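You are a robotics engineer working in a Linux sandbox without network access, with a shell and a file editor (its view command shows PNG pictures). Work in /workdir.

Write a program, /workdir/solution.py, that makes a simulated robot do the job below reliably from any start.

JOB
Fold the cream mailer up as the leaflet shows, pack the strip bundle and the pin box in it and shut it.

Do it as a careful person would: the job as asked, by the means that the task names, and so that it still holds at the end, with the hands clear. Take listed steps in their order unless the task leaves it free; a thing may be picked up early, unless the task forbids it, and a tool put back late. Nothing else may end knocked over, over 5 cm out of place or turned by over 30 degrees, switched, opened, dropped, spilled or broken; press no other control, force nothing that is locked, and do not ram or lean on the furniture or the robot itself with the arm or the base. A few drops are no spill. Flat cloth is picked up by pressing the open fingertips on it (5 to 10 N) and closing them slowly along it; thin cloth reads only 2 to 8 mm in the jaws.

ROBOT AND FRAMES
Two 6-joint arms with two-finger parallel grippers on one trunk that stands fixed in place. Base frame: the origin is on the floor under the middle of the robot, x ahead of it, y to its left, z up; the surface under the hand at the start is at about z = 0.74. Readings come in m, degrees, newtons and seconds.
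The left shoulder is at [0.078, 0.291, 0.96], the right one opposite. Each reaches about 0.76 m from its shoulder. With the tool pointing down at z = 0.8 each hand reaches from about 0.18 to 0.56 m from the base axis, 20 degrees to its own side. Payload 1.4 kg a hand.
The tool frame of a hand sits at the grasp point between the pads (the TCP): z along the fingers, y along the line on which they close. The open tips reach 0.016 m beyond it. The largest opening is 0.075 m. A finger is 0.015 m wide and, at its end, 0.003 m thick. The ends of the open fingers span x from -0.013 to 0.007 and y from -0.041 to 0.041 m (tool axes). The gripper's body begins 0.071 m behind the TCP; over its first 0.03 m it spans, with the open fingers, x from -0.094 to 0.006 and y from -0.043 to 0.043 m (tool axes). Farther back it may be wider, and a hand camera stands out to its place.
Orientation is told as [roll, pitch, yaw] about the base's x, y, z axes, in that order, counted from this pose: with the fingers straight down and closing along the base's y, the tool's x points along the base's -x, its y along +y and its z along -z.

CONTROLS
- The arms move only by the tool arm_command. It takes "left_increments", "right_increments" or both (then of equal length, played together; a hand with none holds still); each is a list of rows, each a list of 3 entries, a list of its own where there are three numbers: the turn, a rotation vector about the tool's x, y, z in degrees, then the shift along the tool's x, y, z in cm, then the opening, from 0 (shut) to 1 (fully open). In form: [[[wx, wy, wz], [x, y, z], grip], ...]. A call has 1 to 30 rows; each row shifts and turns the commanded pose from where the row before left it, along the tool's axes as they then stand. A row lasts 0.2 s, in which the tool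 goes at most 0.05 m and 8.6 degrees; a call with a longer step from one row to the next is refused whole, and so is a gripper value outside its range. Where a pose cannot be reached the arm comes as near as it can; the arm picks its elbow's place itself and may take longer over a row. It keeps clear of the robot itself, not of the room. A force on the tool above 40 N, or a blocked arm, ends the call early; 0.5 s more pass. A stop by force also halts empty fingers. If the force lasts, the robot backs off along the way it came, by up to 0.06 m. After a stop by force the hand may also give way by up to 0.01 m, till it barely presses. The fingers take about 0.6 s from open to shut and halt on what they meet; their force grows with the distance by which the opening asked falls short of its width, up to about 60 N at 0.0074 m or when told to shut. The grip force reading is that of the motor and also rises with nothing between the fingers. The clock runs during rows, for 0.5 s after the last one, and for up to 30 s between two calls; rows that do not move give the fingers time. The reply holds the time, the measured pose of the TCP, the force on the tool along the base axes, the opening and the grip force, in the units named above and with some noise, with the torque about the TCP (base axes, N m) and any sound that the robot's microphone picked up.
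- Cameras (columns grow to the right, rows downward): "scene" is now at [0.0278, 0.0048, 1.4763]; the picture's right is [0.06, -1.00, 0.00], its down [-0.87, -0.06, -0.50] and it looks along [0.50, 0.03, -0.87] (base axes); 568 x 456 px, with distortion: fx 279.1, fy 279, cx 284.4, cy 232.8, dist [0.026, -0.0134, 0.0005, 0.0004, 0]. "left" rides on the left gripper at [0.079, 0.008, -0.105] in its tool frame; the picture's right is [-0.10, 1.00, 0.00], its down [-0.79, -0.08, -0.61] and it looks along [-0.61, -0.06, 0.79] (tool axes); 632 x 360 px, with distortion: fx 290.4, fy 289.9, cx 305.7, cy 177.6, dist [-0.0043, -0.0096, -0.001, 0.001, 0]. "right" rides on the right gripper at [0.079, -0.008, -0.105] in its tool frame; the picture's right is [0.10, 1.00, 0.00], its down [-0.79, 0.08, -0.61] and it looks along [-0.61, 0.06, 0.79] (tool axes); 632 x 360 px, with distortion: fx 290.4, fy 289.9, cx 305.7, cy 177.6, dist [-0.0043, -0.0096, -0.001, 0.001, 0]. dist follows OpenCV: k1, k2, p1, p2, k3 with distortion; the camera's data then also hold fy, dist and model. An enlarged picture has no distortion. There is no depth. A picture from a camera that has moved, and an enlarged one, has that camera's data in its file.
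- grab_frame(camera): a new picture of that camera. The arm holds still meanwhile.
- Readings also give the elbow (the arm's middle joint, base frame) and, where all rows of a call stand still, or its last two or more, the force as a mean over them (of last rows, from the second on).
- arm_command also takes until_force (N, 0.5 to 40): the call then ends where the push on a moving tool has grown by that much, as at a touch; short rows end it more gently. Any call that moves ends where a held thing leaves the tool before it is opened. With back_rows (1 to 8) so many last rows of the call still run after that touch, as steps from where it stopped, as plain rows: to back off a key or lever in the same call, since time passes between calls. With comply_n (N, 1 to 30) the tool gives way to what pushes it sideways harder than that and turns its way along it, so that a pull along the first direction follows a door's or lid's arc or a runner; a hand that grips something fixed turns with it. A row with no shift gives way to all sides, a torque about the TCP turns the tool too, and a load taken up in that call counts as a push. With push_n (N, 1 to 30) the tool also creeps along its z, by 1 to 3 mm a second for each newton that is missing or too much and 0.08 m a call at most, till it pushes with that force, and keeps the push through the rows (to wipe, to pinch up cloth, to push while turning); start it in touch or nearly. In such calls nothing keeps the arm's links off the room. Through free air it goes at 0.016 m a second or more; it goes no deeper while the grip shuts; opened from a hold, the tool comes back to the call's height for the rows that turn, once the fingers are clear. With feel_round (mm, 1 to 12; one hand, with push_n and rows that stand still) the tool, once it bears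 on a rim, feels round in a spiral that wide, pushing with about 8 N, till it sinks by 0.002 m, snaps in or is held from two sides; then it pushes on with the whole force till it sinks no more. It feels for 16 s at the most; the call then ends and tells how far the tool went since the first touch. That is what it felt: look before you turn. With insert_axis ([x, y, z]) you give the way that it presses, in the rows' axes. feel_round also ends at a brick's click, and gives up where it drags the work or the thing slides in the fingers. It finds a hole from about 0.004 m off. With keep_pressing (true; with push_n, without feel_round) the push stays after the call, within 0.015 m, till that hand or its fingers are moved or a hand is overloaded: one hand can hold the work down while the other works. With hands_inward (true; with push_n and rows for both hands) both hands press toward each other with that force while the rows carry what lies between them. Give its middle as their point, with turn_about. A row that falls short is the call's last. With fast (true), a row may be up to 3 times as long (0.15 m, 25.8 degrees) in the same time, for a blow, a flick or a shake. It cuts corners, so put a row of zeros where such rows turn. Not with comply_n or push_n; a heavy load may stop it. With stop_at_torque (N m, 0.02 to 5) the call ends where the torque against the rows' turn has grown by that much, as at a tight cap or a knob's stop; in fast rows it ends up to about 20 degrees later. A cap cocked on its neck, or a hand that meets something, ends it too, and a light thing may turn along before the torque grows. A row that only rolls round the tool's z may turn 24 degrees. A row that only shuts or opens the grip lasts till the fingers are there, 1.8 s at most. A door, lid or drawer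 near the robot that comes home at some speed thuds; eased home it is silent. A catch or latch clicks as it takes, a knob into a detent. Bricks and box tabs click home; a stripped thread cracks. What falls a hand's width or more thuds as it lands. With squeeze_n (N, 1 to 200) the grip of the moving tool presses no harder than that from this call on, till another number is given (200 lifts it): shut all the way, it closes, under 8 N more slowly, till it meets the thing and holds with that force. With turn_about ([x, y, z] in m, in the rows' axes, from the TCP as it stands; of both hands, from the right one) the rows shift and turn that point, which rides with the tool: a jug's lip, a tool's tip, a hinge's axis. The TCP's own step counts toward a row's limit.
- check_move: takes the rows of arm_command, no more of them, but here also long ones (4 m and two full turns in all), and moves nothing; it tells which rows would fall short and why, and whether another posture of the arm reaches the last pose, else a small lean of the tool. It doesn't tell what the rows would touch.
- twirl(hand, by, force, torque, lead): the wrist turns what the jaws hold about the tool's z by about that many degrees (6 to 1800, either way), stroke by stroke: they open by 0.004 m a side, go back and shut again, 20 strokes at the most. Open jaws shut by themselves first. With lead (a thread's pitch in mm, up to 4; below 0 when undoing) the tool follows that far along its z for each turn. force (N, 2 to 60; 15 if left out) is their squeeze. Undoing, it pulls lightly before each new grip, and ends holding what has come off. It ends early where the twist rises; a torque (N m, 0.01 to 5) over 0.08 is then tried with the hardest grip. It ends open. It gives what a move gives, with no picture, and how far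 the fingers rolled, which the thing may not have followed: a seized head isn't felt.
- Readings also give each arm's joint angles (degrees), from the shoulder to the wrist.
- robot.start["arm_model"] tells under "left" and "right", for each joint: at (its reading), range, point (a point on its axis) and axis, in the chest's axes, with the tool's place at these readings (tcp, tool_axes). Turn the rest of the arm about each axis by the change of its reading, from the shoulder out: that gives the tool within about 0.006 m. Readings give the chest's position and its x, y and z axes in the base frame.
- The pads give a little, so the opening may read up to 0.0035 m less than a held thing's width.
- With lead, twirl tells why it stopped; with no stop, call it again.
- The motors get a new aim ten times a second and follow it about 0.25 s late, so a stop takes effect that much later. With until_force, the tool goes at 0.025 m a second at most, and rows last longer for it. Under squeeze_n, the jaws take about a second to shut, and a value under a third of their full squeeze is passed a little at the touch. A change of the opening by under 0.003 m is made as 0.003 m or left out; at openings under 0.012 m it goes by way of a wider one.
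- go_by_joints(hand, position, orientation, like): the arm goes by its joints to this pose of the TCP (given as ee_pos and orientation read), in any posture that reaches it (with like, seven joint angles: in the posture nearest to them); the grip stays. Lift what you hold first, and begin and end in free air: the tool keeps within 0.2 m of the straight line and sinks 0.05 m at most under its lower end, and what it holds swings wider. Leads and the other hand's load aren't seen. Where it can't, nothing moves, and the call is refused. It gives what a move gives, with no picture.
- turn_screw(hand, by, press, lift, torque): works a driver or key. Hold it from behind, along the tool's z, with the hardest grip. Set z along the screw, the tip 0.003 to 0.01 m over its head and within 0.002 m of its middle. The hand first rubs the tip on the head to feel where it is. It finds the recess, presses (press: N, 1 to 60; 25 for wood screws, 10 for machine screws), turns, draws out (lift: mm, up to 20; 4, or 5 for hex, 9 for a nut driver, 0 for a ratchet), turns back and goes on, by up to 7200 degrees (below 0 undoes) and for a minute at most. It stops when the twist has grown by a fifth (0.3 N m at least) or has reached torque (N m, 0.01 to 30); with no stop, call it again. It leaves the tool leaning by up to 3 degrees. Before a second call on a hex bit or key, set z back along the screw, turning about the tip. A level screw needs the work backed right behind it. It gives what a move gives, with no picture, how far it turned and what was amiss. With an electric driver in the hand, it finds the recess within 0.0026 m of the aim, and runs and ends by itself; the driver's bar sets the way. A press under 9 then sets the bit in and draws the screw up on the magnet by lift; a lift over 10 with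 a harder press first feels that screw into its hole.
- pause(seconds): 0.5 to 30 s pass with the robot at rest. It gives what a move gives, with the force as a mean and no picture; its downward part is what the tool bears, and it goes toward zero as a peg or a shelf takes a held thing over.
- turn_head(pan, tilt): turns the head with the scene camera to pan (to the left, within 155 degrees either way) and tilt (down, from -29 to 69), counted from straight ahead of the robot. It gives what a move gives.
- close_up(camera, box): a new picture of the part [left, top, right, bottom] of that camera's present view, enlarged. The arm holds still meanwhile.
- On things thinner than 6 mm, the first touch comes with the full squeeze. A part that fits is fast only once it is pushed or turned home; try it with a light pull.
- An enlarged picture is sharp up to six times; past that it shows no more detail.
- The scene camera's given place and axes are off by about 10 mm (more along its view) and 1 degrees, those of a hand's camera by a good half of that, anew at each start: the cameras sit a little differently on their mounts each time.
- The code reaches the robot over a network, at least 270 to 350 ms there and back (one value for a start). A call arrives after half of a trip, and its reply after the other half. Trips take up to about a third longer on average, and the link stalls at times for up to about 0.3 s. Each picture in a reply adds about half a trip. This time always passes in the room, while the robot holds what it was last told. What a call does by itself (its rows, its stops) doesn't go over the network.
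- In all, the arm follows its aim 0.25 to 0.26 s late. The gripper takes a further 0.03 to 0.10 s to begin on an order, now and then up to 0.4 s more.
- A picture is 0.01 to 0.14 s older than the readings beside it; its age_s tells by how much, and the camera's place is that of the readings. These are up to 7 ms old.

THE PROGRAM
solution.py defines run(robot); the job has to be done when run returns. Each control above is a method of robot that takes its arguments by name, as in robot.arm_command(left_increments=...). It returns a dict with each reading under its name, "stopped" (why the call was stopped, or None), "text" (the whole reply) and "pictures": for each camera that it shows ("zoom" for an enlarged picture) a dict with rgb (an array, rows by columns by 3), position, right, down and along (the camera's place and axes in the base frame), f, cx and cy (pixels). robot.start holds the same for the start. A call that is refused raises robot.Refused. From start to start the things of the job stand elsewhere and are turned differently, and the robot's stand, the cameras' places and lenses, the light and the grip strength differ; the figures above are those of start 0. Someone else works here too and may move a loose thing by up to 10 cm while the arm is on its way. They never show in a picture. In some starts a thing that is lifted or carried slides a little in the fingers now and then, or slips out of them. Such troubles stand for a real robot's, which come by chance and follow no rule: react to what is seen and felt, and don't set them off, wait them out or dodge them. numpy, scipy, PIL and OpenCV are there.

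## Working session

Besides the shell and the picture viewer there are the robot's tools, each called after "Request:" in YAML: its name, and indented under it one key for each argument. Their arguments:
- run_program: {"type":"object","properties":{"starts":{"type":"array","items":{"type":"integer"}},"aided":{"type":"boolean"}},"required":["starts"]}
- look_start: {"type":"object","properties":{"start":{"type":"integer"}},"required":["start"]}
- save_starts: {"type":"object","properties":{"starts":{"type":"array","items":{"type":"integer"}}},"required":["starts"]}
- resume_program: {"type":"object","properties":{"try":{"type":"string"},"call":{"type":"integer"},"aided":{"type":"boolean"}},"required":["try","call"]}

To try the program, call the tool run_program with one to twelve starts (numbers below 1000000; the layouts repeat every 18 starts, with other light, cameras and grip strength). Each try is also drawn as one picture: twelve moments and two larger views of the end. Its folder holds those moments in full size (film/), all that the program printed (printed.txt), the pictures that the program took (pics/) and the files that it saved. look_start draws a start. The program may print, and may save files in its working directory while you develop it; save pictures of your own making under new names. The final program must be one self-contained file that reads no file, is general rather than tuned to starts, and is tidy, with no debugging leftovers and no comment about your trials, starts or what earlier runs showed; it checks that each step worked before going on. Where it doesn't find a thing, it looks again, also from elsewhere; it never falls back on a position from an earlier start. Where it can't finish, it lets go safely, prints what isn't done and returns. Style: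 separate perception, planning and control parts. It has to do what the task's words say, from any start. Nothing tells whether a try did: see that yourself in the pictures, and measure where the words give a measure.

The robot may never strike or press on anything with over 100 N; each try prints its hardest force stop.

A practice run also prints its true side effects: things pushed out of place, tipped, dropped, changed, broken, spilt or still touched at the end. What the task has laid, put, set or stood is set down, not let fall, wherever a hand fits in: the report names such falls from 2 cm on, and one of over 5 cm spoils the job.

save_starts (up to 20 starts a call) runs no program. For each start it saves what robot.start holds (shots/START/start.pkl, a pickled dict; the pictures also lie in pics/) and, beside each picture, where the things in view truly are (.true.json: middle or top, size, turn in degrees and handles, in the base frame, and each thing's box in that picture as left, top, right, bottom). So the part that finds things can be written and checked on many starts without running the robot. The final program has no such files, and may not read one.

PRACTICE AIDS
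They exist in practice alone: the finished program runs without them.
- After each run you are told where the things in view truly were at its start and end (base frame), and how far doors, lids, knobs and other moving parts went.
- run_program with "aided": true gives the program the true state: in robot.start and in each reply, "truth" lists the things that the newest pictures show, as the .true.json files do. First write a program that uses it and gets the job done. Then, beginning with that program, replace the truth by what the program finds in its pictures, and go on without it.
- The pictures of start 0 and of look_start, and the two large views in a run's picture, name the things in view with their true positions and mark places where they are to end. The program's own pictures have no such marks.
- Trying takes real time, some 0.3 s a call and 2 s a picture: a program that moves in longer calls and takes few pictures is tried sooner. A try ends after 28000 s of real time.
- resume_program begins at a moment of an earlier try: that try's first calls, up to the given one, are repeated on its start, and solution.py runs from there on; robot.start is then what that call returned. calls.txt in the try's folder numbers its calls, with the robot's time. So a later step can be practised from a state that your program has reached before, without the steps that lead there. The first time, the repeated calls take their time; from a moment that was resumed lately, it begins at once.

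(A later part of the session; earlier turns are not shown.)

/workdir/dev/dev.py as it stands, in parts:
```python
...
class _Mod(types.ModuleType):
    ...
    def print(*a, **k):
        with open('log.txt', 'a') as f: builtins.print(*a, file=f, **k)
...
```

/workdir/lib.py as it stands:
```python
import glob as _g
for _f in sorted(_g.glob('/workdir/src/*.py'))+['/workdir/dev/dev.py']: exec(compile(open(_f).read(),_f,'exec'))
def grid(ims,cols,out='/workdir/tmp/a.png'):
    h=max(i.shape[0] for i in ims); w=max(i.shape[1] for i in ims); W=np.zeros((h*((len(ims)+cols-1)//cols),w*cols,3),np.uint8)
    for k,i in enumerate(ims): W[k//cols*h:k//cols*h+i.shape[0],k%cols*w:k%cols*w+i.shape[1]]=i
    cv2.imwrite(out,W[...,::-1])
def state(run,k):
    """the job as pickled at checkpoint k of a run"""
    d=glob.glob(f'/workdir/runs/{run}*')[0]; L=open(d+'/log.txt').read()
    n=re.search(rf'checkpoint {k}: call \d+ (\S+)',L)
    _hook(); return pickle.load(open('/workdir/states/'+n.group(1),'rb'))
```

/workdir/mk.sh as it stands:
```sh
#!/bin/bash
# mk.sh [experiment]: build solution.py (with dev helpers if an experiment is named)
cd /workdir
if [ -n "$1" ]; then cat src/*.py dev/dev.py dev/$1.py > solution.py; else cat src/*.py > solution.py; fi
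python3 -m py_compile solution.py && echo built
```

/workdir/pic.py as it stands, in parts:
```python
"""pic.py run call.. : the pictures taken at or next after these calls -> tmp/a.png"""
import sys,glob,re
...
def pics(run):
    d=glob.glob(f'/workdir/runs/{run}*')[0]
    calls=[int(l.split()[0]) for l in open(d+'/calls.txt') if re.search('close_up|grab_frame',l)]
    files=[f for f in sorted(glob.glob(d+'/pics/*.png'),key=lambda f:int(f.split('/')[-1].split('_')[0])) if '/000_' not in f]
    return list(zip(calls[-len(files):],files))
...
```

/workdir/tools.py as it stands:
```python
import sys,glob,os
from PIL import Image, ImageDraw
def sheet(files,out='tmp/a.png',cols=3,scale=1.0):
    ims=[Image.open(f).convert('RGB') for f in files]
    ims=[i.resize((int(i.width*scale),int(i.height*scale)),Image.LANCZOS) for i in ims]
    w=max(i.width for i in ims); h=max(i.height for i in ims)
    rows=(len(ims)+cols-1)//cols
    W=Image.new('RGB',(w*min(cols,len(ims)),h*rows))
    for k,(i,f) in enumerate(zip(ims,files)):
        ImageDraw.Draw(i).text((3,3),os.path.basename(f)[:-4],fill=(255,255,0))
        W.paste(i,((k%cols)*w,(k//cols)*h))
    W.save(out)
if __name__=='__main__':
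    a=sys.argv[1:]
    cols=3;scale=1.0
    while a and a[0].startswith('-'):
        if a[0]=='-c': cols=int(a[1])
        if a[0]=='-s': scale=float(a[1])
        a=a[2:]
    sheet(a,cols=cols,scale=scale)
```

```bash
cd /workdir; ./mk.sh; p=$(ls runs | tail -1 | cut -d_ -f1); for d in runs/${p}_*; do echo "== $d"; grep -E "^--- (0|10|11) |hand |TROUBLE|GAVE|^END|^pack|^find" $d/log.txt | cut -c1-150; done | head -70
```

```text
built
== runs/101_start143
--- 0 find the mailer and the things to pack  t=0
     hand strip bundle 0.15 (array([ 0.42, -0.07, 26.  ]), [0.418, -0.074, 0.756])
     hand pin box 0.15 (array([   0.37,    0.01, -161.  ]), [0.376, 0.006, 0.756])
--- 10 pack the strip bundle  t=546
     hand strip bundle 0.15 (array([ 0.41, -0.08, 28.  ]), [0.418, -0.074, 0.756])
     hand strip bundle 0.06 (array([ 0.41, -0.08, 28.  ]), [0.418, -0.074, 0.756])
     hand strip bundle 0.15 (array([  0.42,   0.21, -97.06]), [0.421, 0.204, 0.751])
--- 11 pack the pin box  t=621
     hand pin box 0.15 (array([   0.37,   -0.  , -159.  ]), [0.376, 0.006, 0.756])
     hand pin box 0.06 (array([   0.36,   -0.  , -159.  ]), [0.376, 0.006, 0.756])
     hand pin box 0.15 (array([  0.37,   0.21, -97.05]), [0.375, 0.21, 0.751])
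END front=89 ear_f-=90 ear_b-=90 outer-=90 top-=80 inner-=100 | [0.391, 0.201, 0.741] -96.0 t0 691.4
== runs/101_start15
--- 0 find the mailer and the things to pack  t=0
     hand strip bundle 0.15 (array([  0.33,  -0.15, 147.  ]), [0.324, -0.154, 0.756])
     hand pin box 0.15 (array([  0.28,  -0.23, -40.  ]), [0.273, -0.229, 0.756])
--- 10 pack the strip bundle  t=665
     hand strip bundle 0.15 (array([  0.31,  -0.17, 145.  ]), [0.324, -0.154, 0.756])
     hand strip bundle 0.06 (array([  0.32,  -0.17, 145.  ]), [0.324, -0.154, 0.756])
     hand strip bundle 0.15 (array([  0.4 ,   0.08, -99.23]), [0.407, 0.089, 0.751])
--- 11 pack the pin box  t=744
     hand pin box 0.15 (array([  0.26,  -0.24, -41.  ]), [0.273, -0.229, 0.756])
     hand pin box 0.06 (array([  0.26,  -0.24, -42.  ]), [0.273, -0.229, 0.756])
     hand pin box 0.15 (array([  0.34,   0.06, -97.72]), [0.351, 0.074, 0.751])
END ear_f-=90 top-=80 | [0.367, 0.062, 0.741] -98.0 t0 828.8
```

```bash
cd /workdir; ./mk.sh; cp solution.py solution_v17_clean.py; python3 -m pyflakes solution.py 2>/dev/null | head; grep -c -E "pickle|truth|open\(" solution.py
```

```text
built
0
```

Request:
run_program:
  starts: [148,149,150,151,152,153,154,155,156,161]

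```text
start 148: the program ran to its end; ended at 824 s after 318 calls; force stops 0; side effects: none; picture: runs/102_start148/film.png
truly, at the start (base frame, m): cream mailer middle [0.327, 0.281, 0.741], turned -105.0 degrees; strip bundle middle [0.379, -0.071, 0.756], turned -15.0 degrees; cream mailer inside top [0.331, 0.28, 0.743], turned -105.0 degrees; pin box middle [0.356, -0.158, 0.756], turned -22.0 degrees; cream mailer back wall middle [0.41, 0.258, 0.741], turned to -0.0 degrees (shut 90.0, open 0.0); cream mailer front wall middle [0.245, 0.304, 0.741], turned to 0.0 degrees (shut 90.0, open 0.0); cream mailer right outer wall middle [0.295, 0.163, 0.741], turned to -0.0 degrees (shut 90.0, open 0.0); cream mailer left outer wall middle [0.36, 0.4, 0.741], turned to -0.0 degrees (shut 90.0, open 0.0); cream mailer right back ear middle [0.378, 0.148, 0.741], turned to 0.0 degrees (shut 90.0, open 0.0); cream mailer left back ear middle [0.44, 0.369, 0.741], turned to 0.0 degrees (shut 90.0, open 0.0); cream mailer right front ear middle [0.215, 0.193, 0.741], turned to -0.0 degrees (shut 90.0, open 0.0); cream mailer left front ear middle [0.276, 0.415, 0.741], turned to -0.0 degrees (shut 90.0, open 0.0); cream mailer right wall top middle [0.286, 0.131, 0.741], turned to 0.0 degrees (shut 90.0, open 0.0); cream mailer left wall top middle [0.369, 0.432, 0.741], turned to 0.0 degrees (shut 90.0, open 0.0); cream mailer lid middle [0.492, 0.236, 0.741], turned to -0.0 degrees (shut 90.0, open 0.0); cream mailer right inner wall middle [0.277, 0.1, 0.741], turned to 0.0 degrees (shut 90.0, open 0.0)
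truly, at the end (base frame, m): cream mailer middle [0.397, 0.186, 0.741], turned -97.0 degrees; pin box middle [0.381, 0.196, 0.751], turned 81.0 degrees; cream mailer left wall top middle [0.408, 0.275, 0.801], turned to 80.1 degrees (shut 90.0, open 0.0); cream mailer left outer wall middle [0.408, 0.278, 0.771], turned to 89.6 degrees (shut 90.0, open 0.0); cream mailer left inner wall middle [0.407, 0.271, 0.773], turned to 99.1 degrees (shut 90.0, open 0.0); cream mailer left lid wing middle [0.407, 0.267, 0.777], turned to 89.3 degrees (shut 90.0, open 0.0); cream mailer front wall middle [0.34, 0.192, 0.771], turned to 89.1 degrees (shut 90.0, open 0.0); cream mailer tuck flap middle [0.343, 0.192, 0.77], turned to 88.5 degrees (shut 90.0, open 0.0); cream mailer lid middle [0.397, 0.186, 0.798], turned to 91.1 degrees (shut 90.0, open 0.0)
truly, parts that move: cream mailer back wall turns from 90 (shut) to 0 (open) degrees: -0 at the start, -0.1 to 148.4 on the way, 91.3 at the end; cream mailer front wall turns from 90 (shut) to 0 (open) degrees: 0 at the start, 0 to 100.1 on the way, 89.1 at the end; cream mailer right outer wall turns from 90 (shut) to 0 (open) degrees: -0 at the start, -0.1 to 90.4 on the way, 89.6 at the end; cream mailer left outer wall turns from 90 (shut) to 0 (open) degrees: -0 at the start, -0.1 to 90.4 on the way, 89.6 at the end; cream mailer right back ear turns from 90 (shut) to 0 (open) degrees: 0 at the start, -12.7 to 157.3 on the way, 89.5 at the end; cream mailer left back ear turns from 90 (shut) to 0 (open) degrees: 0 at the start, -28.4 to 155.9 on the way, 89.5 at the end; cream mailer right front ear turns from 90 (shut) to 0 (open) degrees: -0 at the start, -0 to 164.4 on the way, 89.5 at the end; cream mailer left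 front ear turns from 90 (shut) to 0 (open) degrees: -0 at the start, -0 to 168 on the way, 89.5 at the end
fold the right wing: the left hand does not hold the tuck flap
The mailer is folded, packed and shut.

start 149: the program ran to its end; ended at 708 s after 265 calls; force stops 0; side effects: none; picture: runs/102_start149/film.png
truly, at the start (base frame, m): cream mailer middle [0.453, 0.243, 0.741], turned -5.0 degrees; strip bundle middle [0.362, -0.114, 0.756], turned 153.0 degrees; cream mailer inside top [0.454, 0.247, 0.743], turned -5.0 degrees; pin box middle [0.403, -0.034, 0.756], turned 146.0 degrees; cream mailer left outer wall middle [0.331, 0.253, 0.741], turned to -0.0 degrees (shut 90.0, open 0.0); cream mailer left wall top middle [0.298, 0.256, 0.741], turned to 0.0 degrees (shut 90.0, open 0.0); cream mailer left front ear middle [0.332, 0.168, 0.741], turned to -0.0 degrees (shut 90.0, open 0.0); cream mailer left inner wall middle [0.266, 0.259, 0.741], turned to 0.0 degrees (shut 90.0, open 0.0); cream mailer left back ear middle [0.346, 0.337, 0.741], turned to 0.0 degrees (shut 90.0, open 0.0); cream mailer front wall middle [0.446, 0.158, 0.741], turned to 0.0 degrees (shut 90.0, open 0.0); cream mailer back wall middle [0.46, 0.329, 0.741], turned to -0.0 degrees (shut 90.0, open 0.0); cream mailer left lid wing middle [0.364, 0.423, 0.741], turned to 0.0 degrees (shut 90.0, open 0.0); cream mailer lid middle [0.467, 0.413, 0.741], turned to -0.0 degrees (shut 90.0, open 0.0); cream mailer right front ear middle [0.561, 0.15, 0.741], turned to -0.0 degrees (shut 90.0, open 0.0); cream mailer right outer wall middle [0.576, 0.234, 0.741], turned to -0.0 degrees (shut 90.0, open 0.0); cream mailer right back ear middle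 [0.575, 0.319, 0.741], turned to 0.0 degrees (shut 90.0, open 0.0)
truly, at the end (base frame, m): cream mailer middle [0.393, 0.188, 0.741], turned -93.0 degrees; pin box middle [0.377, 0.194, 0.751], turned -92.0 degrees; cream mailer left wall top middle [0.397, 0.278, 0.801], turned to 79.7 degrees (shut 90.0, open 0.0); cream mailer left outer wall middle [0.397, 0.281, 0.771], turned to 89.6 degrees (shut 90.0, open 0.0); cream mailer left inner wall middle [0.397, 0.274, 0.773], turned to 99.5 degrees (shut 90.0, open 0.0); cream mailer left lid wing middle [0.397, 0.269, 0.777], turned to 91.5 degrees (shut 90.0, open 0.0); cream mailer front wall middle [0.336, 0.191, 0.771], turned to 89.1 degrees (shut 90.0, open 0.0); cream mailer tuck flap middle [0.339, 0.191, 0.77], turned to 88.5 degrees (shut 90.0, open 0.0); cream mailer lid middle [0.393, 0.188, 0.798], turned to 91.1 degrees (shut 90.0, open 0.0)
truly, parts that move: cream mailer left outer wall turns from 90 (shut) to 0 (open) degrees: -0 at the start, -0 to 90.4 on the way, 89.6 at the end; cream mailer left wall top turns from 90 (shut) to 0 (open) degrees: 0 at the start, 0 to 98.7 on the way, 79.7 at the end; cream mailer left front ear turns from 90 (shut) to 0 (open) degrees: -0 at the start, -0.1 to 165.6 on the way, 89.5 at the end; cream mailer left inner wall turns from 90 (shut) to 0 (open) degrees: 0 at the start, -0.1 to 110.4 on the way, 99.5 at the end; cream mailer left back ear turns from 90 (shut) to 0 (open) degrees: 0 at the start, -28.9 to 160.4 on the way, 89.5 at the end; cream mailer front wall turns from 90 (shut) to 0 (open) degrees: 0 at the start, 0 to 100.1 on the way, 89.1 at the end; cream mailer back wall turns from 90 (shut) to 0 (open) degrees: -0 at the start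, -0 to 148.6 on the way, 91.3 at the end; cream mailer left lid wing turns from 90 (shut) to 0 (open) degrees: 0 at the start, -0.3 to 156 on the way, 91.5 at the end
The mailer is folded, packed and shut.

start 150: the program ran to its end; ended at 796 s after 296 calls; force stops 0; side effects: none; picture: runs/102_start150/film.png
truly, at the start (base frame, m): cream mailer middle [0.508, 0.181, 0.741], turned 74.0 degrees; strip bundle middle [0.49, -0.152, 0.756], turned -31.0 degrees; cream mailer inside top [0.504, 0.182, 0.743], turned 74.0 degrees; pin box middle [0.444, -0.229, 0.756], turned -38.0 degrees; cream mailer right lid wing middle [0.373, 0.329, 0.741], turned to 0.0 degrees (shut 90.0, open 0.0); cream mailer tuck flap middle [0.267, 0.252, 0.741], turned to -0.0 degrees (shut 90.0, open 0.0); cream mailer right back ear middle [0.459, 0.315, 0.741], turned to 0.0 degrees (shut 90.0, open 0.0); cream mailer lid middle [0.345, 0.229, 0.741], turned to -0.0 degrees (shut 90.0, open 0.0); black order tray middle [0.465, -0.189, 0.745], turned -34.0 degrees; cream mailer back wall middle [0.425, 0.206, 0.741], turned to -0.0 degrees (shut 90.0, open 0.0); cream mailer right inner wall middle [0.561, 0.362, 0.741], turned to 0.0 degrees (shut 90.0, open 0.0); cream mailer right wall top middle [0.552, 0.331, 0.741], turned to 0.0 degrees (shut 90.0, open 0.0); cream mailer right outer wall middle [0.543, 0.299, 0.741], turned to -0.0 degrees (shut 90.0, open 0.0); cream mailer left lid wing middle [0.314, 0.13, 0.741], turned to 0.0 degrees (shut 90.0, open 0.0)
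truly, at the end (base frame, m): cream mailer middle [0.398, 0.175, 0.741], turned -96.0 degrees; pin box middle [0.383, 0.177, 0.751], turned 83.0 degrees; cream mailer left wall top middle [0.407, 0.265, 0.801], turned to 80.2 degrees (shut 90.0, open 0.0); cream mailer left outer wall middle [0.408, 0.268, 0.771], turned to 89.6 degrees (shut 90.0, open 0.0); cream mailer left inner wall middle [0.407, 0.261, 0.773], turned to 99.0 degrees (shut 90.0, open 0.0); cream mailer left lid wing middle [0.407, 0.256, 0.777], turned to 90.9 degrees (shut 90.0, open 0.0); cream mailer front wall middle [0.341, 0.181, 0.771], turned to 89.1 degrees (shut 90.0, open 0.0); cream mailer tuck flap middle [0.344, 0.181, 0.77], turned to 88.5 degrees (shut 90.0, open 0.0); cream mailer lid middle [0.398, 0.175, 0.798], turned to 91.1 degrees (shut 90.0, open 0.0)
truly, parts that move: cream mailer right lid wing turns from 90 (shut) to 0 (open) degrees: 0 at the start, 0 to 151.3 on the way, 89.9 at the end; cream mailer tuck flap turns from 90 (shut) to 0 (open) degrees: -0 at the start, -0.8 to 134.8 on the way, 88.5 at the end; cream mailer right back ear turns from 90 (shut) to 0 (open) degrees: 0 at the start, -13 to 151.9 on the way, 89.5 at the end; cream mailer lid turns from 90 (shut) to 0 (open) degrees: -0 at the start, -10.1 to 91.1 on the way, 91.1 at the end; cream mailer back wall turns from 90 (shut) to 0 (open) degrees: -0 at the start, -0.1 to 148.6 on the way, 91.3 at the end; cream mailer right inner wall turns from 90 (shut) to 0 (open) degrees: 0 at the start, 0 to 107.9 on the way, 97.7 at the end; cream mailer right wall top turns from 90 (shut) to 0 (open) degrees: 0 at the start, -0.1 to 97.5 on the way, 81.6 at the end; cream mailer right outer wall turns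 from 90 (shut) to 0 (open) degrees: -0 at the start, -0 to 90.4 on the way, 89.6 at the end
The mailer is folded, packed and shut.

start 151: the program ran to its end; ended at 765 s after 289 calls; force stops 0; side effects: none; picture: runs/102_start151/film.png
truly, at the start (base frame, m): cream mailer middle [0.429, 0.177, 0.741], turned -87.0 degrees; strip bundle middle [0.494, -0.152, 0.756], turned -79.0 degrees; cream mailer inside top [0.433, 0.177, 0.743], turned -87.0 degrees; pin box middle [0.405, -0.171, 0.756], turned -86.0 degrees; cream mailer left inner wall middle [0.419, 0.364, 0.741], turned to 0.0 degrees (shut 90.0, open 0.0); cream mailer left front ear middle [0.338, 0.286, 0.741], turned to -0.0 degrees (shut 90.0, open 0.0); cream mailer left wall top middle [0.42, 0.332, 0.741], turned to 0.0 degrees (shut 90.0, open 0.0); cream mailer left outer wall middle [0.422, 0.299, 0.741], turned to -0.0 degrees (shut 90.0, open 0.0); cream mailer left back ear middle [0.507, 0.296, 0.741], turned to 0.0 degrees (shut 90.0, open 0.0); cream mailer front wall middle [0.344, 0.172, 0.741], turned to 0.0 degrees (shut 90.0, open 0.0); black order tray middle [0.449, -0.159, 0.745], turned -82.0 degrees
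truly, at the end (base frame, m): cream mailer middle [0.384, 0.21, 0.741], turned -94.0 degrees; pin box middle [0.369, 0.216, 0.751], turned -95.0 degrees; cream mailer left wall top middle [0.39, 0.3, 0.801], turned to 79.3 degrees (shut 90.0, open 0.0); cream mailer left outer wall middle [0.391, 0.303, 0.771], turned to 89.6 degrees (shut 90.0, open 0.0); cream mailer left inner wall middle [0.39, 0.296, 0.773], turned to 99.9 degrees (shut 90.0, open 0.0); cream mailer left lid wing middle [0.39, 0.292, 0.777], turned to 89.0 degrees (shut 90.0, open 0.0); cream mailer front wall middle [0.327, 0.214, 0.771], turned to 89.1 degrees (shut 90.0, open 0.0); cream mailer tuck flap middle [0.33, 0.214, 0.77], turned to 88.5 degrees (shut 90.0, open 0.0); cream mailer lid middle [0.384, 0.21, 0.798], turned to 91.1 degrees (shut 90.0, open 0.0); cream mailer back wall middle [0.439, 0.206, 0.771], turned to 91.3 degrees (shut 90.0, open 0.0)
truly, parts that move: cream mailer left inner wall turns from 90 (shut) to 0 (open) degrees: 0 at the start, 0 to 108.7 on the way, 99.9 at the end; cream mailer left front ear turns from 90 (shut) to 0 (open) degrees: -0 at the start, -0 to 166.2 on the way, 89.5 at the end; cream mailer left wall top turns from 90 (shut) to 0 (open) degrees: 0 at the start, -0.2 to 98.3 on the way, 79.3 at the end; cream mailer left outer wall turns from 90 (shut) to 0 (open) degrees: -0 at the start, -0 to 90.4 on the way, 89.6 at the end; cream mailer left back ear turns from 90 (shut) to 0 (open) degrees: 0 at the start, -28.4 to 157.3 on the way, 89.5 at the end; cream mailer front wall turns from 90 (shut) to 0 (open) degrees: 0 at the start, 0 to 100.2 on the way, 89.1 at the end; cream mailer back wall turns from 90 (shut) to 0 (open) degrees: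 -0 at the start, -0.1 to 148.4 on the way, 91.3 at the end; cream mailer left lid wing turns from 90 (shut) to 0 (open) degrees: 0 at the start, 0 to 151.5 on the way, 89 at the end
The mailer is folded, packed and shut.

start 152: the program ran to its end; ended at 857 s after 317 calls; force stops 0; side effects: none; picture: runs/102_start152/film.png
truly, at the start (base frame, m): cream mailer middle [0.345, 0.287, 0.741], turned -81.0 degrees; strip bundle middle [0.272, -0.118, 0.756], turned 133.0 degrees; cream mailer inside top [0.349, 0.288, 0.743], turned -81.0 degrees; pin box middle [0.337, -0.055, 0.756], turned 126.0 degrees; cream mailer left outer wall middle [0.327, 0.409, 0.741], turned to -0.0 degrees (shut 90.0, open 0.0); cream mailer left back ear middle [0.411, 0.414, 0.741], turned to 0.0 degrees (shut 90.0, open 0.0); cream mailer left wall top middle [0.322, 0.441, 0.741], turned to 0.0 degrees (shut 90.0, open 0.0); cream mailer back wall middle [0.43, 0.3, 0.741], turned to -0.0 degrees (shut 90.0, open 0.0); cream mailer left front ear middle [0.244, 0.388, 0.741], turned to -0.0 degrees (shut 90.0, open 0.0); cream mailer left inner wall middle [0.317, 0.473, 0.741], turned to 0.0 degrees (shut 90.0, open 0.0); cream mailer front wall middle [0.261, 0.274, 0.741], turned to 0.0 degrees (shut 90.0, open 0.0); cream mailer left lid wing middle [0.499, 0.416, 0.741], turned to 0.0 degrees (shut 90.0, open 0.0); cream mailer lid middle [0.514, 0.313, 0.741], turned to -0.0 degrees (shut 90.0, open 0.0); cream mailer right back ear middle [0.446, 0.187, 0.741], turned to 0.0 degrees (shut 90.0, open 0.0); cream mailer right outer wall middle [0.364, 0.166, 0.741], turned to -0.0 degrees (shut 90.0, open 0.0); cream mailer right front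 ear middle [0.279, 0.161, 0.741], turned to -0.0 degrees (shut 90.0, open 0.0)
truly, at the end (base frame, m): cream mailer middle [0.398, 0.208, 0.741], turned -98.0 degrees; pin box middle [0.383, 0.215, 0.751], turned 83.0 degrees; cream mailer left wall top middle [0.41, 0.298, 0.801], turned to 79.1 degrees (shut 90.0, open 0.0); cream mailer left outer wall middle [0.41, 0.301, 0.771], turned to 89.6 degrees (shut 90.0, open 0.0); cream mailer left inner wall middle [0.409, 0.294, 0.773], turned to 100.1 degrees (shut 90.0, open 0.0); cream mailer left lid wing middle [0.409, 0.289, 0.777], turned to 91.5 degrees (shut 90.0, open 0.0); cream mailer front wall middle [0.341, 0.216, 0.771], turned to 89.1 degrees (shut 90.0, open 0.0); cream mailer tuck flap middle [0.344, 0.215, 0.77], turned to 88.4 degrees (shut 90.0, open 0.0); cream mailer lid middle [0.398, 0.208, 0.798], turned to 91.1 degrees (shut 90.0, open 0.0)
truly, parts that move: cream mailer left outer wall turns from 90 (shut) to 0 (open) degrees: -0 at the start, -0.1 to 90.4 on the way, 89.6 at the end; cream mailer left back ear turns from 90 (shut) to 0 (open) degrees: 0 at the start, -28.6 to 156.3 on the way, 89.5 at the end; cream mailer left wall top turns from 90 (shut) to 0 (open) degrees: 0 at the start, 0 to 98.6 on the way, 79.1 at the end; cream mailer back wall turns from 90 (shut) to 0 (open) degrees: -0 at the start, -0 to 148.5 on the way, 91.3 at the end; cream mailer left front ear turns from 90 (shut) to 0 (open) degrees: -0 at the start, -0 to 168.9 on the way, 89.5 at the end; cream mailer left inner wall turns from 90 (shut) to 0 (open) degrees: 0 at the start, -0.1 to 109.5 on the way, 100.1 at the end; cream mailer front wall turns from 90 (shut) to 0 (open) degrees: 0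 at the start, 0 to 98.5 on the way, 89.1 at the end; cream mailer left lid wing turns from 90 (shut) to 0 (open) degrees: 0 at the start, 0 to 156 on the way, 91.5 at the end
pack the strip bundle: the arm was stopped: out of reach
The mailer is folded, packed and shut.

start 153: the program ran to its end; ended at 771 s after 283 calls; force stops 0; side effects: none; picture: runs/102_start153/film.png
truly, at the start (base frame, m): cream mailer middle [0.446, 0.044, 0.741], turned -14.0 degrees; strip bundle middle [0.518, -0.251, 0.756], turned -41.0 degrees; cream mailer inside top [0.447, 0.048, 0.743], turned -14.0 degrees; pin box middle [0.459, -0.319, 0.756], turned -48.0 degrees; cream mailer left lid wing middle [0.387, 0.235, 0.741], turned to 0.0 degrees (shut 90.0, open 0.0); cream mailer tuck flap middle [0.507, 0.288, 0.741], turned to -0.0 degrees (shut 90.0, open 0.0); cream mailer left back ear middle [0.355, 0.154, 0.741], turned to 0.0 degrees (shut 90.0, open 0.0); cream mailer lid middle [0.487, 0.209, 0.741], turned to -0.0 degrees (shut 90.0, open 0.0); cream mailer left inner wall middle [0.263, 0.09, 0.741], turned to 0.0 degrees (shut 90.0, open 0.0); black order tray middle [0.487, -0.283, 0.745], turned -44.0 degrees; cream mailer left wall top middle [0.295, 0.082, 0.741], turned to 0.0 degrees (shut 90.0, open 0.0); cream mailer back wall middle [0.467, 0.128, 0.741], turned to -0.0 degrees (shut 90.0, open 0.0); cream mailer left outer wall middle [0.327, 0.074, 0.741], turned to -0.0 degrees (shut 90.0, open 0.0); cream mailer right lid wing middle [0.588, 0.185, 0.741], turned to 0.0 degrees (shut 90.0, open 0.0)
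truly, at the end (base frame, m): cream mailer middle [0.404, 0.183, 0.741], turned -94.0 degrees; pin box middle [0.387, 0.169, 0.751], turned 86.0 degrees; cream mailer left wall top middle [0.411, 0.273, 0.801], turned to 80.2 degrees (shut 90.0, open 0.0); cream mailer left outer wall middle [0.411, 0.276, 0.771], turned to 89.6 degrees (shut 90.0, open 0.0); cream mailer left inner wall middle [0.411, 0.269, 0.773], turned to 99.0 degrees (shut 90.0, open 0.0); cream mailer left lid wing middle [0.411, 0.264, 0.777], turned to 91.9 degrees (shut 90.0, open 0.0); cream mailer front wall middle [0.347, 0.188, 0.771], turned to 89.1 degrees (shut 90.0, open 0.0); cream mailer tuck flap middle [0.35, 0.187, 0.77], turned to 88.5 degrees (shut 90.0, open 0.0); cream mailer lid middle [0.404, 0.183, 0.798], turned to 91.1 degrees (shut 90.0, open 0.0)
truly, parts that move: cream mailer left lid wing turns from 90 (shut) to 0 (open) degrees: 0 at the start, -0.2 to 156.3 on the way, 91.9 at the end; cream mailer tuck flap turns from 90 (shut) to 0 (open) degrees: -0 at the start, -0.8 to 131.6 on the way, 88.5 at the end; cream mailer left back ear turns from 90 (shut) to 0 (open) degrees: 0 at the start, -28.7 to 161.4 on the way, 89.5 at the end; cream mailer lid turns from 90 (shut) to 0 (open) degrees: -0 at the start, -11.8 to 91.1 on the way, 91.1 at the end; cream mailer left inner wall turns from 90 (shut) to 0 (open) degrees: 0 at the start, -0.1 to 107.1 on the way, 99 at the end; cream mailer left wall top turns from 90 (shut) to 0 (open) degrees: 0 at the start, 0 to 98.8 on the way, 80.2 at the end; cream mailer back wall turns from 90 (shut) to 0 (open) degrees: -0 at the start, -0.1 to 148.5 on the way, 91.3 at the end; cream mailer left outer wall turns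 from 90 (shut) to 0 (open) degrees: -0 at the start, -0 to 90.5 on the way, 89.6 at the end
The mailer is folded, packed and shut.

start 154: the program ran to its end; ended at 748 s after 283 calls; force stops 0; side effects: none; picture: runs/102_start154/film.png
truly, at the start (base frame, m): cream mailer middle [0.317, 0.181, 0.741], turned -25.0 degrees; strip bundle middle [0.265, -0.171, 0.756], turned 105.0 degrees; cream mailer inside top [0.319, 0.184, 0.743], turned -25.0 degrees; pin box middle [0.352, -0.147, 0.756], turned 98.0 degrees; cream mailer back wall middle [0.354, 0.259, 0.741], turned to -0.0 degrees (shut 90.0, open 0.0); cream mailer front wall middle [0.281, 0.103, 0.741], turned to 0.0 degrees (shut 90.0, open 0.0); cream mailer right outer wall middle [0.428, 0.128, 0.741], turned to -0.0 degrees (shut 90.0, open 0.0); cream mailer right back ear middle [0.457, 0.208, 0.741], turned to 0.0 degrees (shut 90.0, open 0.0); cream mailer left back ear middle [0.249, 0.306, 0.741], turned to 0.0 degrees (shut 90.0, open 0.0); cream mailer left outer wall middle [0.206, 0.233, 0.741], turned to -0.0 degrees (shut 90.0, open 0.0); cream mailer lid middle [0.39, 0.335, 0.741], turned to -0.0 degrees (shut 90.0, open 0.0); cream mailer right wall top middle [0.458, 0.114, 0.741], turned to 0.0 degrees (shut 90.0, open 0.0); cream mailer right front ear middle [0.385, 0.055, 0.741], turned to -0.0 degrees (shut 90.0, open 0.0); black order tray middle [0.309, -0.161, 0.745], turned 102.0 degrees; cream mailer left wall top middle [0.176, 0.247, 0.741], turned to -0.0 degrees (shut 90.0, open 0.0); cream mailer left front ear middle [0.177, 0.153, 0.741], turned to -0.0 degrees (shut 90.0, open 0.0)
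truly, at the end (base frame, m): cream mailer middle [0.393, 0.191, 0.741], turned -94.0 degrees; pin box middle [0.377, 0.204, 0.751], turned 85.0 degrees; cream mailer left wall top middle [0.399, 0.281, 0.801], turned to 79.2 degrees (shut 90.0, open 0.0); cream mailer left outer wall middle [0.399, 0.284, 0.771], turned to 89.6 degrees (shut 90.0, open 0.0); cream mailer left inner wall middle [0.399, 0.277, 0.773], turned to 100.0 degrees (shut 90.0, open 0.0); cream mailer left lid wing middle [0.399, 0.272, 0.777], turned to 91.6 degrees (shut 90.0, open 0.0); cream mailer front wall middle [0.336, 0.195, 0.771], turned to 89.1 degrees (shut 90.0, open 0.0); cream mailer tuck flap middle [0.339, 0.195, 0.77], turned to 88.5 degrees (shut 90.0, open 0.0); cream mailer lid middle [0.393, 0.191, 0.798], turned to 91.1 degrees (shut 90.0, open 0.0); black order tray middle [0.309, -0.161, 0.745], turned 102.0 degrees
truly, parts that move: cream mailer back wall turns from 90 (shut) to 0 (open) degrees: -0 at the start, -0.1 to 148.6 on the way, 91.3 at the end; cream mailer front wall turns from 90 (shut) to 0 (open) degrees: 0 at the start, 0 to 97.6 on the way, 89.1 at the end; cream mailer right outer wall turns from 90 (shut) to 0 (open) degrees: -0 at the start, -0 to 90.4 on the way, 89.6 at the end; cream mailer right back ear turns from 90 (shut) to 0 (open) degrees: 0 at the start, -13.1 to 158.3 on the way, 89.5 at the end; cream mailer left back ear turns from 90 (shut) to 0 (open) degrees: 0 at the start, -29 to 158.3 on the way, 89.5 at the end; cream mailer left outer wall turns from 90 (shut) to 0 (open) degrees: -0 at the start, -0 to 90.4 on the way, 89.6 at the end; cream mailer lid turns from 90 (shut) to 0 (open) degrees: -0 at the start, -10.5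 to 91.1 on the way, 91.1 at the end; cream mailer right wall top turns from 90 (shut) to 0 (open) degrees: 0 at the start, 0 to 97.6 on the way, 79.7 at the end
The mailer is folded, packed and shut.

start 155: the program ran to its end; ended at 746 s after 270 calls; force stops 0; side effects: none; picture: runs/102_start155/film.png
truly, at the start (base frame, m): cream mailer middle [0.47, 0.144, 0.741], turned -21.0 degrees; strip bundle middle [0.501, -0.158, 0.756], turned -35.0 degrees; cream mailer inside top [0.472, 0.148, 0.743], turned -21.0 degrees; pin box middle [0.449, -0.232, 0.756], turned -42.0 degrees; cream mailer left outer wall middle [0.356, 0.189, 0.741], turned to -0.0 degrees (shut 90.0, open 0.0); cream mailer left wall top middle [0.325, 0.2, 0.741], turned to -0.0 degrees (shut 90.0, open 0.0); cream mailer left front ear middle [0.333, 0.107, 0.741], turned to -0.0 degrees (shut 90.0, open 0.0); cream mailer left inner wall middle [0.295, 0.212, 0.741], turned to -0.0 degrees (shut 90.0, open 0.0); cream mailer left back ear middle [0.394, 0.265, 0.741], turned to 0.0 degrees (shut 90.0, open 0.0); cream mailer front wall middle [0.439, 0.064, 0.741], turned to 0.0 degrees (shut 90.0, open 0.0); cream mailer back wall middle [0.501, 0.225, 0.741], turned to -0.0 degrees (shut 90.0, open 0.0); cream mailer left lid wing middle [0.435, 0.341, 0.741], turned to 0.0 degrees (shut 90.0, open 0.0); cream mailer lid middle [0.532, 0.303, 0.741], turned to -0.0 degrees (shut 90.0, open 0.0); cream mailer right outer wall middle [0.585, 0.1, 0.741], turned to -0.0 degrees (shut 90.0, open 0.0); cream mailer right front ear middle [0.547, 0.024, 0.741], turned to -0.0 degrees (shut 90.0, open 0.0); cream mailer right back ear middle [0.608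, 0.182, 0.741], turned to 0.0 degrees (shut 90.0, open 0.0)
truly, at the end (base frame, m): cream mailer middle [0.394, 0.205, 0.741], turned -88.0 degrees; pin box middle [0.379, 0.207, 0.751], turned 92.0 degrees; cream mailer left wall top middle [0.391, 0.295, 0.801], turned to 79.7 degrees (shut 90.0, open 0.0); cream mailer left outer wall middle [0.391, 0.298, 0.771], turned to 89.6 degrees (shut 90.0, open 0.0); cream mailer left inner wall middle [0.391, 0.291, 0.773], turned to 99.5 degrees (shut 90.0, open 0.0); cream mailer left lid wing middle [0.392, 0.287, 0.777], turned to 89.0 degrees (shut 90.0, open 0.0); cream mailer front wall middle [0.337, 0.203, 0.771], turned to 89.1 degrees (shut 90.0, open 0.0); cream mailer tuck flap middle [0.34, 0.203, 0.77], turned to 88.5 degrees (shut 90.0, open 0.0); cream mailer lid middle [0.394, 0.205, 0.798], turned to 91.1 degrees (shut 90.0, open 0.0)
truly, parts that move: cream mailer left outer wall turns from 90 (shut) to 0 (open) degrees: -0 at the start, -0 to 90.5 on the way, 89.6 at the end; cream mailer left wall top turns from 90 (shut) to 0 (open) degrees: -0 at the start, -0 to 98.6 on the way, 79.7 at the end; cream mailer left front ear turns from 90 (shut) to 0 (open) degrees: -0 at the start, -0 to 167.7 on the way, 89.5 at the end; cream mailer left inner wall turns from 90 (shut) to 0 (open) degrees: -0 at the start, -0 to 110.7 on the way, 99.5 at the end; cream mailer left back ear turns from 90 (shut) to 0 (open) degrees: 0 at the start, -29.2 to 163.2 on the way, 89.5 at the end; cream mailer front wall turns from 90 (shut) to 0 (open) degrees: 0 at the start, 0 to 100.2 on the way, 89.1 at the end; cream mailer back wall turns from 90 (shut) to 0 (open) degrees: -0 at the start, -0.1 to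 148.6 on the way, 91.3 at the end; cream mailer left lid wing turns from 90 (shut) to 0 (open) degrees: 0 at the start, -0.3 to 151.8 on the way, 89 at the end
roll the left wall: the left hand does not hold the side wall
The mailer is folded, packed and shut.

start 156: the program ran to its end; ended at 786 s after 289 calls; force stops 0; side effects: none; picture: runs/102_start156/film.png
truly, at the start (base frame, m): cream mailer middle [0.396, 0.21, 0.741], turned 9.0 degrees; strip bundle middle [0.318, -0.092, 0.756], turned 101.0 degrees; cream mailer inside top [0.396, 0.214, 0.743], turned 9.0 degrees; pin box middle [0.406, -0.074, 0.756], turned 94.0 degrees; cream mailer left back ear middle [0.27, 0.276, 0.741], turned to 0.0 degrees (shut 90.0, open 0.0); cream mailer left outer wall middle [0.275, 0.191, 0.741], turned to -0.0 degrees (shut 90.0, open 0.0); cream mailer back wall middle [0.383, 0.295, 0.741], turned to -0.0 degrees (shut 90.0, open 0.0); cream mailer left wall top middle [0.242, 0.186, 0.741], turned to 0.0 degrees (shut 90.0, open 0.0); cream mailer left lid wing middle [0.267, 0.363, 0.741], turned to 0.0 degrees (shut 90.0, open 0.0); cream mailer left inner wall middle [0.21, 0.181, 0.741], turned to 0.0 degrees (shut 90.0, open 0.0); cream mailer lid middle [0.37, 0.378, 0.741], turned to -0.0 degrees (shut 90.0, open 0.0); cream mailer left front ear middle [0.296, 0.108, 0.741], turned to -0.0 degrees (shut 90.0, open 0.0); cream mailer front wall middle [0.41, 0.125, 0.741], turned to 0.0 degrees (shut 90.0, open 0.0); cream mailer tuck flap middle [0.357, 0.458, 0.741], turned to -0.0 degrees (shut 90.0, open 0.0); cream mailer right back ear middle [0.496, 0.311, 0.741], turned to 0.0 degrees (shut 90.0, open 0.0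); cream mailer right lid wing middle [0.472, 0.395, 0.741], turned to 0.0 degrees (shut 90.0, open 0.0)
truly, at the end (base frame, m): cream mailer middle [0.424, 0.204, 0.741], turned -98.0 degrees; pin box middle [0.408, 0.212, 0.751], turned 82.0 degrees; cream mailer left wall top middle [0.437, 0.293, 0.801], turned to 79.3 degrees (shut 90.0, open 0.0); cream mailer left outer wall middle [0.437, 0.296, 0.771], turned to 89.6 degrees (shut 90.0, open 0.0); cream mailer left inner wall middle [0.436, 0.289, 0.773], turned to 99.8 degrees (shut 90.0, open 0.0); cream mailer left lid wing middle [0.436, 0.285, 0.777], turned to 90.4 degrees (shut 90.0, open 0.0); cream mailer front wall middle [0.368, 0.211, 0.771], turned to 89.1 degrees (shut 90.0, open 0.0); cream mailer tuck flap middle [0.371, 0.211, 0.77], turned to 88.5 degrees (shut 90.0, open 0.0); cream mailer lid middle [0.425, 0.203, 0.798], turned to 91.1 degrees (shut 90.0, open 0.0)
truly, parts that move: cream mailer left back ear turns from 90 (shut) to 0 (open) degrees: 0 at the start, -28.7 to 155.7 on the way, 89.5 at the end; cream mailer left outer wall turns from 90 (shut) to 0 (open) degrees: -0 at the start, -0 to 90.4 on the way, 89.6 at the end; cream mailer back wall turns from 90 (shut) to 0 (open) degrees: -0 at the start, -0 to 148.5 on the way, 91.3 at the end; cream mailer left wall top turns from 90 (shut) to 0 (open) degrees: 0 at the start, 0 to 99 on the way, 79.3 at the end; cream mailer left lid wing turns from 90 (shut) to 0 (open) degrees: 0 at the start, 0 to 154.4 on the way, 90.4 at the end; cream mailer left inner wall turns from 90 (shut) to 0 (open) degrees: 0 at the start, 0 to 110 on the way, 99.8 at the end; cream mailer lid turns from 90 (shut) to 0 (open) degrees: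 -0 at the start, -11.1 to 91.1 on the way, 91.1 at the end; cream mailer left front ear turns from 90 (shut) to 0 (open) degrees: -0 at the start, -0 to 168.4 on the way, 89.5 at the end
pack the strip bundle: the right hand does not hold the strip bundle
The mailer is folded, packed and shut.

start 161: the program ran to its end; ended at 733 s after 279 calls; force stops 0; side effects: none; picture: runs/102_start161/film.png
truly, at the start (base frame, m): cream mailer middle [0.432, 0.253, 0.741], turned 24.0 degrees; strip bundle middle [0.418, -0.074, 0.756], turned -153.0 degrees; cream mailer inside top [0.43, 0.256, 0.743], turned 24.0 degrees; pin box middle [0.376, 0.006, 0.756], turned -160.0 degrees; cream mailer left back ear middle [0.292, 0.283, 0.741], turned to 0.0 degrees (shut 90.0, open 0.0); cream mailer left outer wall middle [0.319, 0.202, 0.741], turned to -0.0 degrees (shut 90.0, open 0.0); cream mailer left wall top middle [0.289, 0.189, 0.741], turned to 0.0 degrees (shut 90.0, open 0.0); cream mailer left lid wing middle [0.267, 0.367, 0.741], turned to 0.0 degrees (shut 90.0, open 0.0); cream mailer left inner wall middle [0.26, 0.176, 0.741], turned to 0.0 degrees (shut 90.0, open 0.0); cream mailer back wall middle [0.396, 0.331, 0.741], turned to -0.0 degrees (shut 90.0, open 0.0); cream mailer lid middle [0.362, 0.408, 0.741], turned to -0.0 degrees (shut 90.0, open 0.0); cream mailer left front ear middle [0.361, 0.128, 0.741], turned to -0.0 degrees (shut 90.0, open 0.0); cream mailer tuck flap middle [0.329, 0.482, 0.741], turned to -0.0 degrees (shut 90.0, open 0.0); cream mailer front wall middle [0.467, 0.175, 0.741], turned to 0.0 degrees (shut 90.0, open 0.0); cream mailer right back ear middle [0.502, 0.377, 0.741],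 turned to 0.0 degrees (shut 90.0, open 0.0); cream mailer right lid wing middle [0.456, 0.452, 0.741], turned to 0.0 degrees (shut 90.0, open 0.0)
truly, at the end (base frame, m): cream mailer middle [0.404, 0.206, 0.741], turned -99.0 degrees; pin box middle [0.389, 0.214, 0.751], turned -100.0 degrees; cream mailer left wall top middle [0.418, 0.295, 0.801], turned to 79.6 degrees (shut 90.0, open 0.0); cream mailer left outer wall middle [0.419, 0.298, 0.771], turned to 89.6 degrees (shut 90.0, open 0.0); cream mailer left inner wall middle [0.418, 0.291, 0.773], turned to 99.6 degrees (shut 90.0, open 0.0); cream mailer left lid wing middle [0.417, 0.286, 0.777], turned to 91.3 degrees (shut 90.0, open 0.0); cream mailer front wall middle [0.348, 0.215, 0.771], turned to 89.1 degrees (shut 90.0, open 0.0); cream mailer tuck flap middle [0.351, 0.214, 0.77], turned to 88.5 degrees (shut 90.0, open 0.0); cream mailer lid middle [0.404, 0.206, 0.798], turned to 91.1 degrees (shut 90.0, open 0.0)
truly, parts that move: cream mailer left back ear turns from 90 (shut) to 0 (open) degrees: 0 at the start, -29 to 158.3 on the way, 89.5 at the end; cream mailer left outer wall turns from 90 (shut) to 0 (open) degrees: -0 at the start, -0.1 to 90.4 on the way, 89.6 at the end; cream mailer left wall top turns from 90 (shut) to 0 (open) degrees: 0 at the start, 0 to 98.9 on the way, 79.6 at the end; cream mailer left lid wing turns from 90 (shut) to 0 (open) degrees: 0 at the start, -0.2 to 155.8 on the way, 91.3 at the end; cream mailer left inner wall turns from 90 (shut) to 0 (open) degrees: 0 at the start, 0 to 110.6 on the way, 99.6 at the end; cream mailer back wall turns from 90 (shut) to 0 (open) degrees: -0 at the start, -0 to 148.6 on the way, 91.3 at the end; cream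 mailer lid turns from 90 (shut) to 0 (open) degrees: -0 at the start, -9.4 to 91.1 on the way, 91.1 at the end; cream mailer left front ear turns from 90 (shut) to 0 (open) degrees: -0 at the start, -0.2 to 168 on the way, 89.5 at the end
The mailer is folded, packed and shut.
```

```bash
cd /workdir; python3 - <<'E'
import glob,cv2,numpy as np
tiles=[]
for d in sorted(glob.glob('runs/102_*')):
    for f in sorted(glob.glob(d+'/pics/*_zoom.png'))[-2:]:
        im=cv2.imread(f); h,w=im.shape[:2]; im=cv2.resize(im[int(.12*h):int(.92*h),int(.15*w):int(.8*w)],(290,290),interpolation=cv2.INTER_AREA)
        cv2.putText(im,d[-3:],(4,16),0,.55,(0,255,255),2); tiles.append(im)
cv2.imwrite('tmp/a.png',np.vstack([np.hstack(tiles[i:i+4]) for i in range(0,20,4)]))
E
cmp solution.py solution_v17_clean.py && cmp solution.py runs/102_start161/solution.py && echo "same file as tried"
```

```text
same file as tried
```

View /workdir/tmp/a.png

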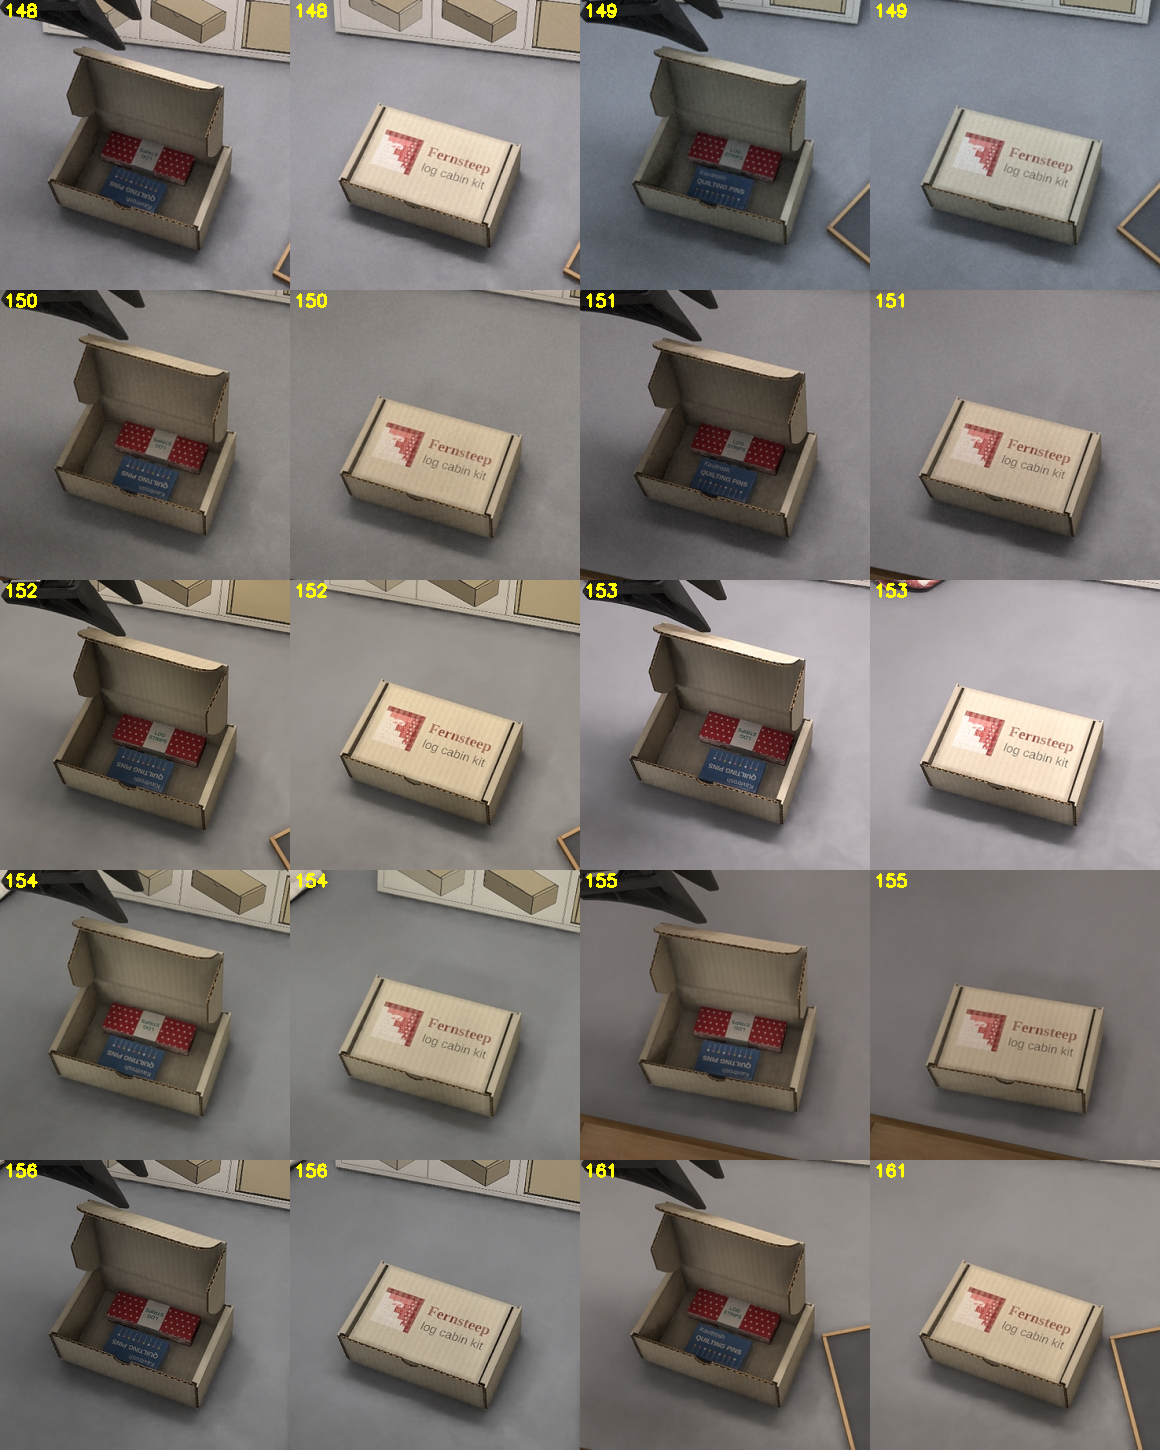

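```bash
cd /workdir; python3 - <<'E'
import glob,cv2,numpy as np,os
import lib
from lib import *
import sys; sys.path.insert(0,'tmp'); from gl import pic
d='runs/102_start156'; fs=sorted(f for f in glob.glob(d+'/pics/*.png') if int(os.path.basename(f)[:3])>225)
print([os.path.basename(f)[:-4] for f in fs][:24])
print(''.join(open(d+'/calls.txt').readlines()[196:226]).replace('\n','; ').replace(' s ',' '))
E
python3 tools.py -c 4 -s 0.5 $(ls runs/102_start156/pics/*.png | awk -F/ '{n=substr($NF,1,3)+0} n>238 && n<290' | head -12)
```

```text
['226_left', '237_zoom', '238_zoom', '240_zoom', '244_right', '251_zoom', '252_zoom', '254_right', '260_zoom', '264_zoom', '265_zoom', '266_zoom', '269_right', '274_zoom', '279_zoom', '281_zoom', '283_zoom', '284_left', '287_zoom', '290_zoom', '291_right', '300_zoom', '301_left', '305_zoom']
197 514.3 arm_command; 198 516.1 arm_command; 199 516.5 close_up; 200 517.1 close_up; 201 520.2 arm_command; 202 520.5 close_up; 203 523.8 arm_command; 204 527.0 arm_command; 205 533.2 arm_command; 206 533.6 grab_frame; 207 536.7 arm_command; 208 542.4 arm_command; 209 544.1 arm_command; 210 547.8 arm_command; 211 553.6 arm_command; 212 554.1 close_up; 213 554.7 close_up; 214 561.7 arm_command; 215 562.1 grab_frame; 216 565.8 arm_command; 217 568.5 arm_command; 218 570.4 arm_command; 219 572.5 arm_command; 220 572.9 close_up; 221 579.4 arm_command; 222 582.7 arm_command; 223 589.6 arm_command; 224 590.0 close_up; 225 590.6 close_up; 226 591.2 close_up; 
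```

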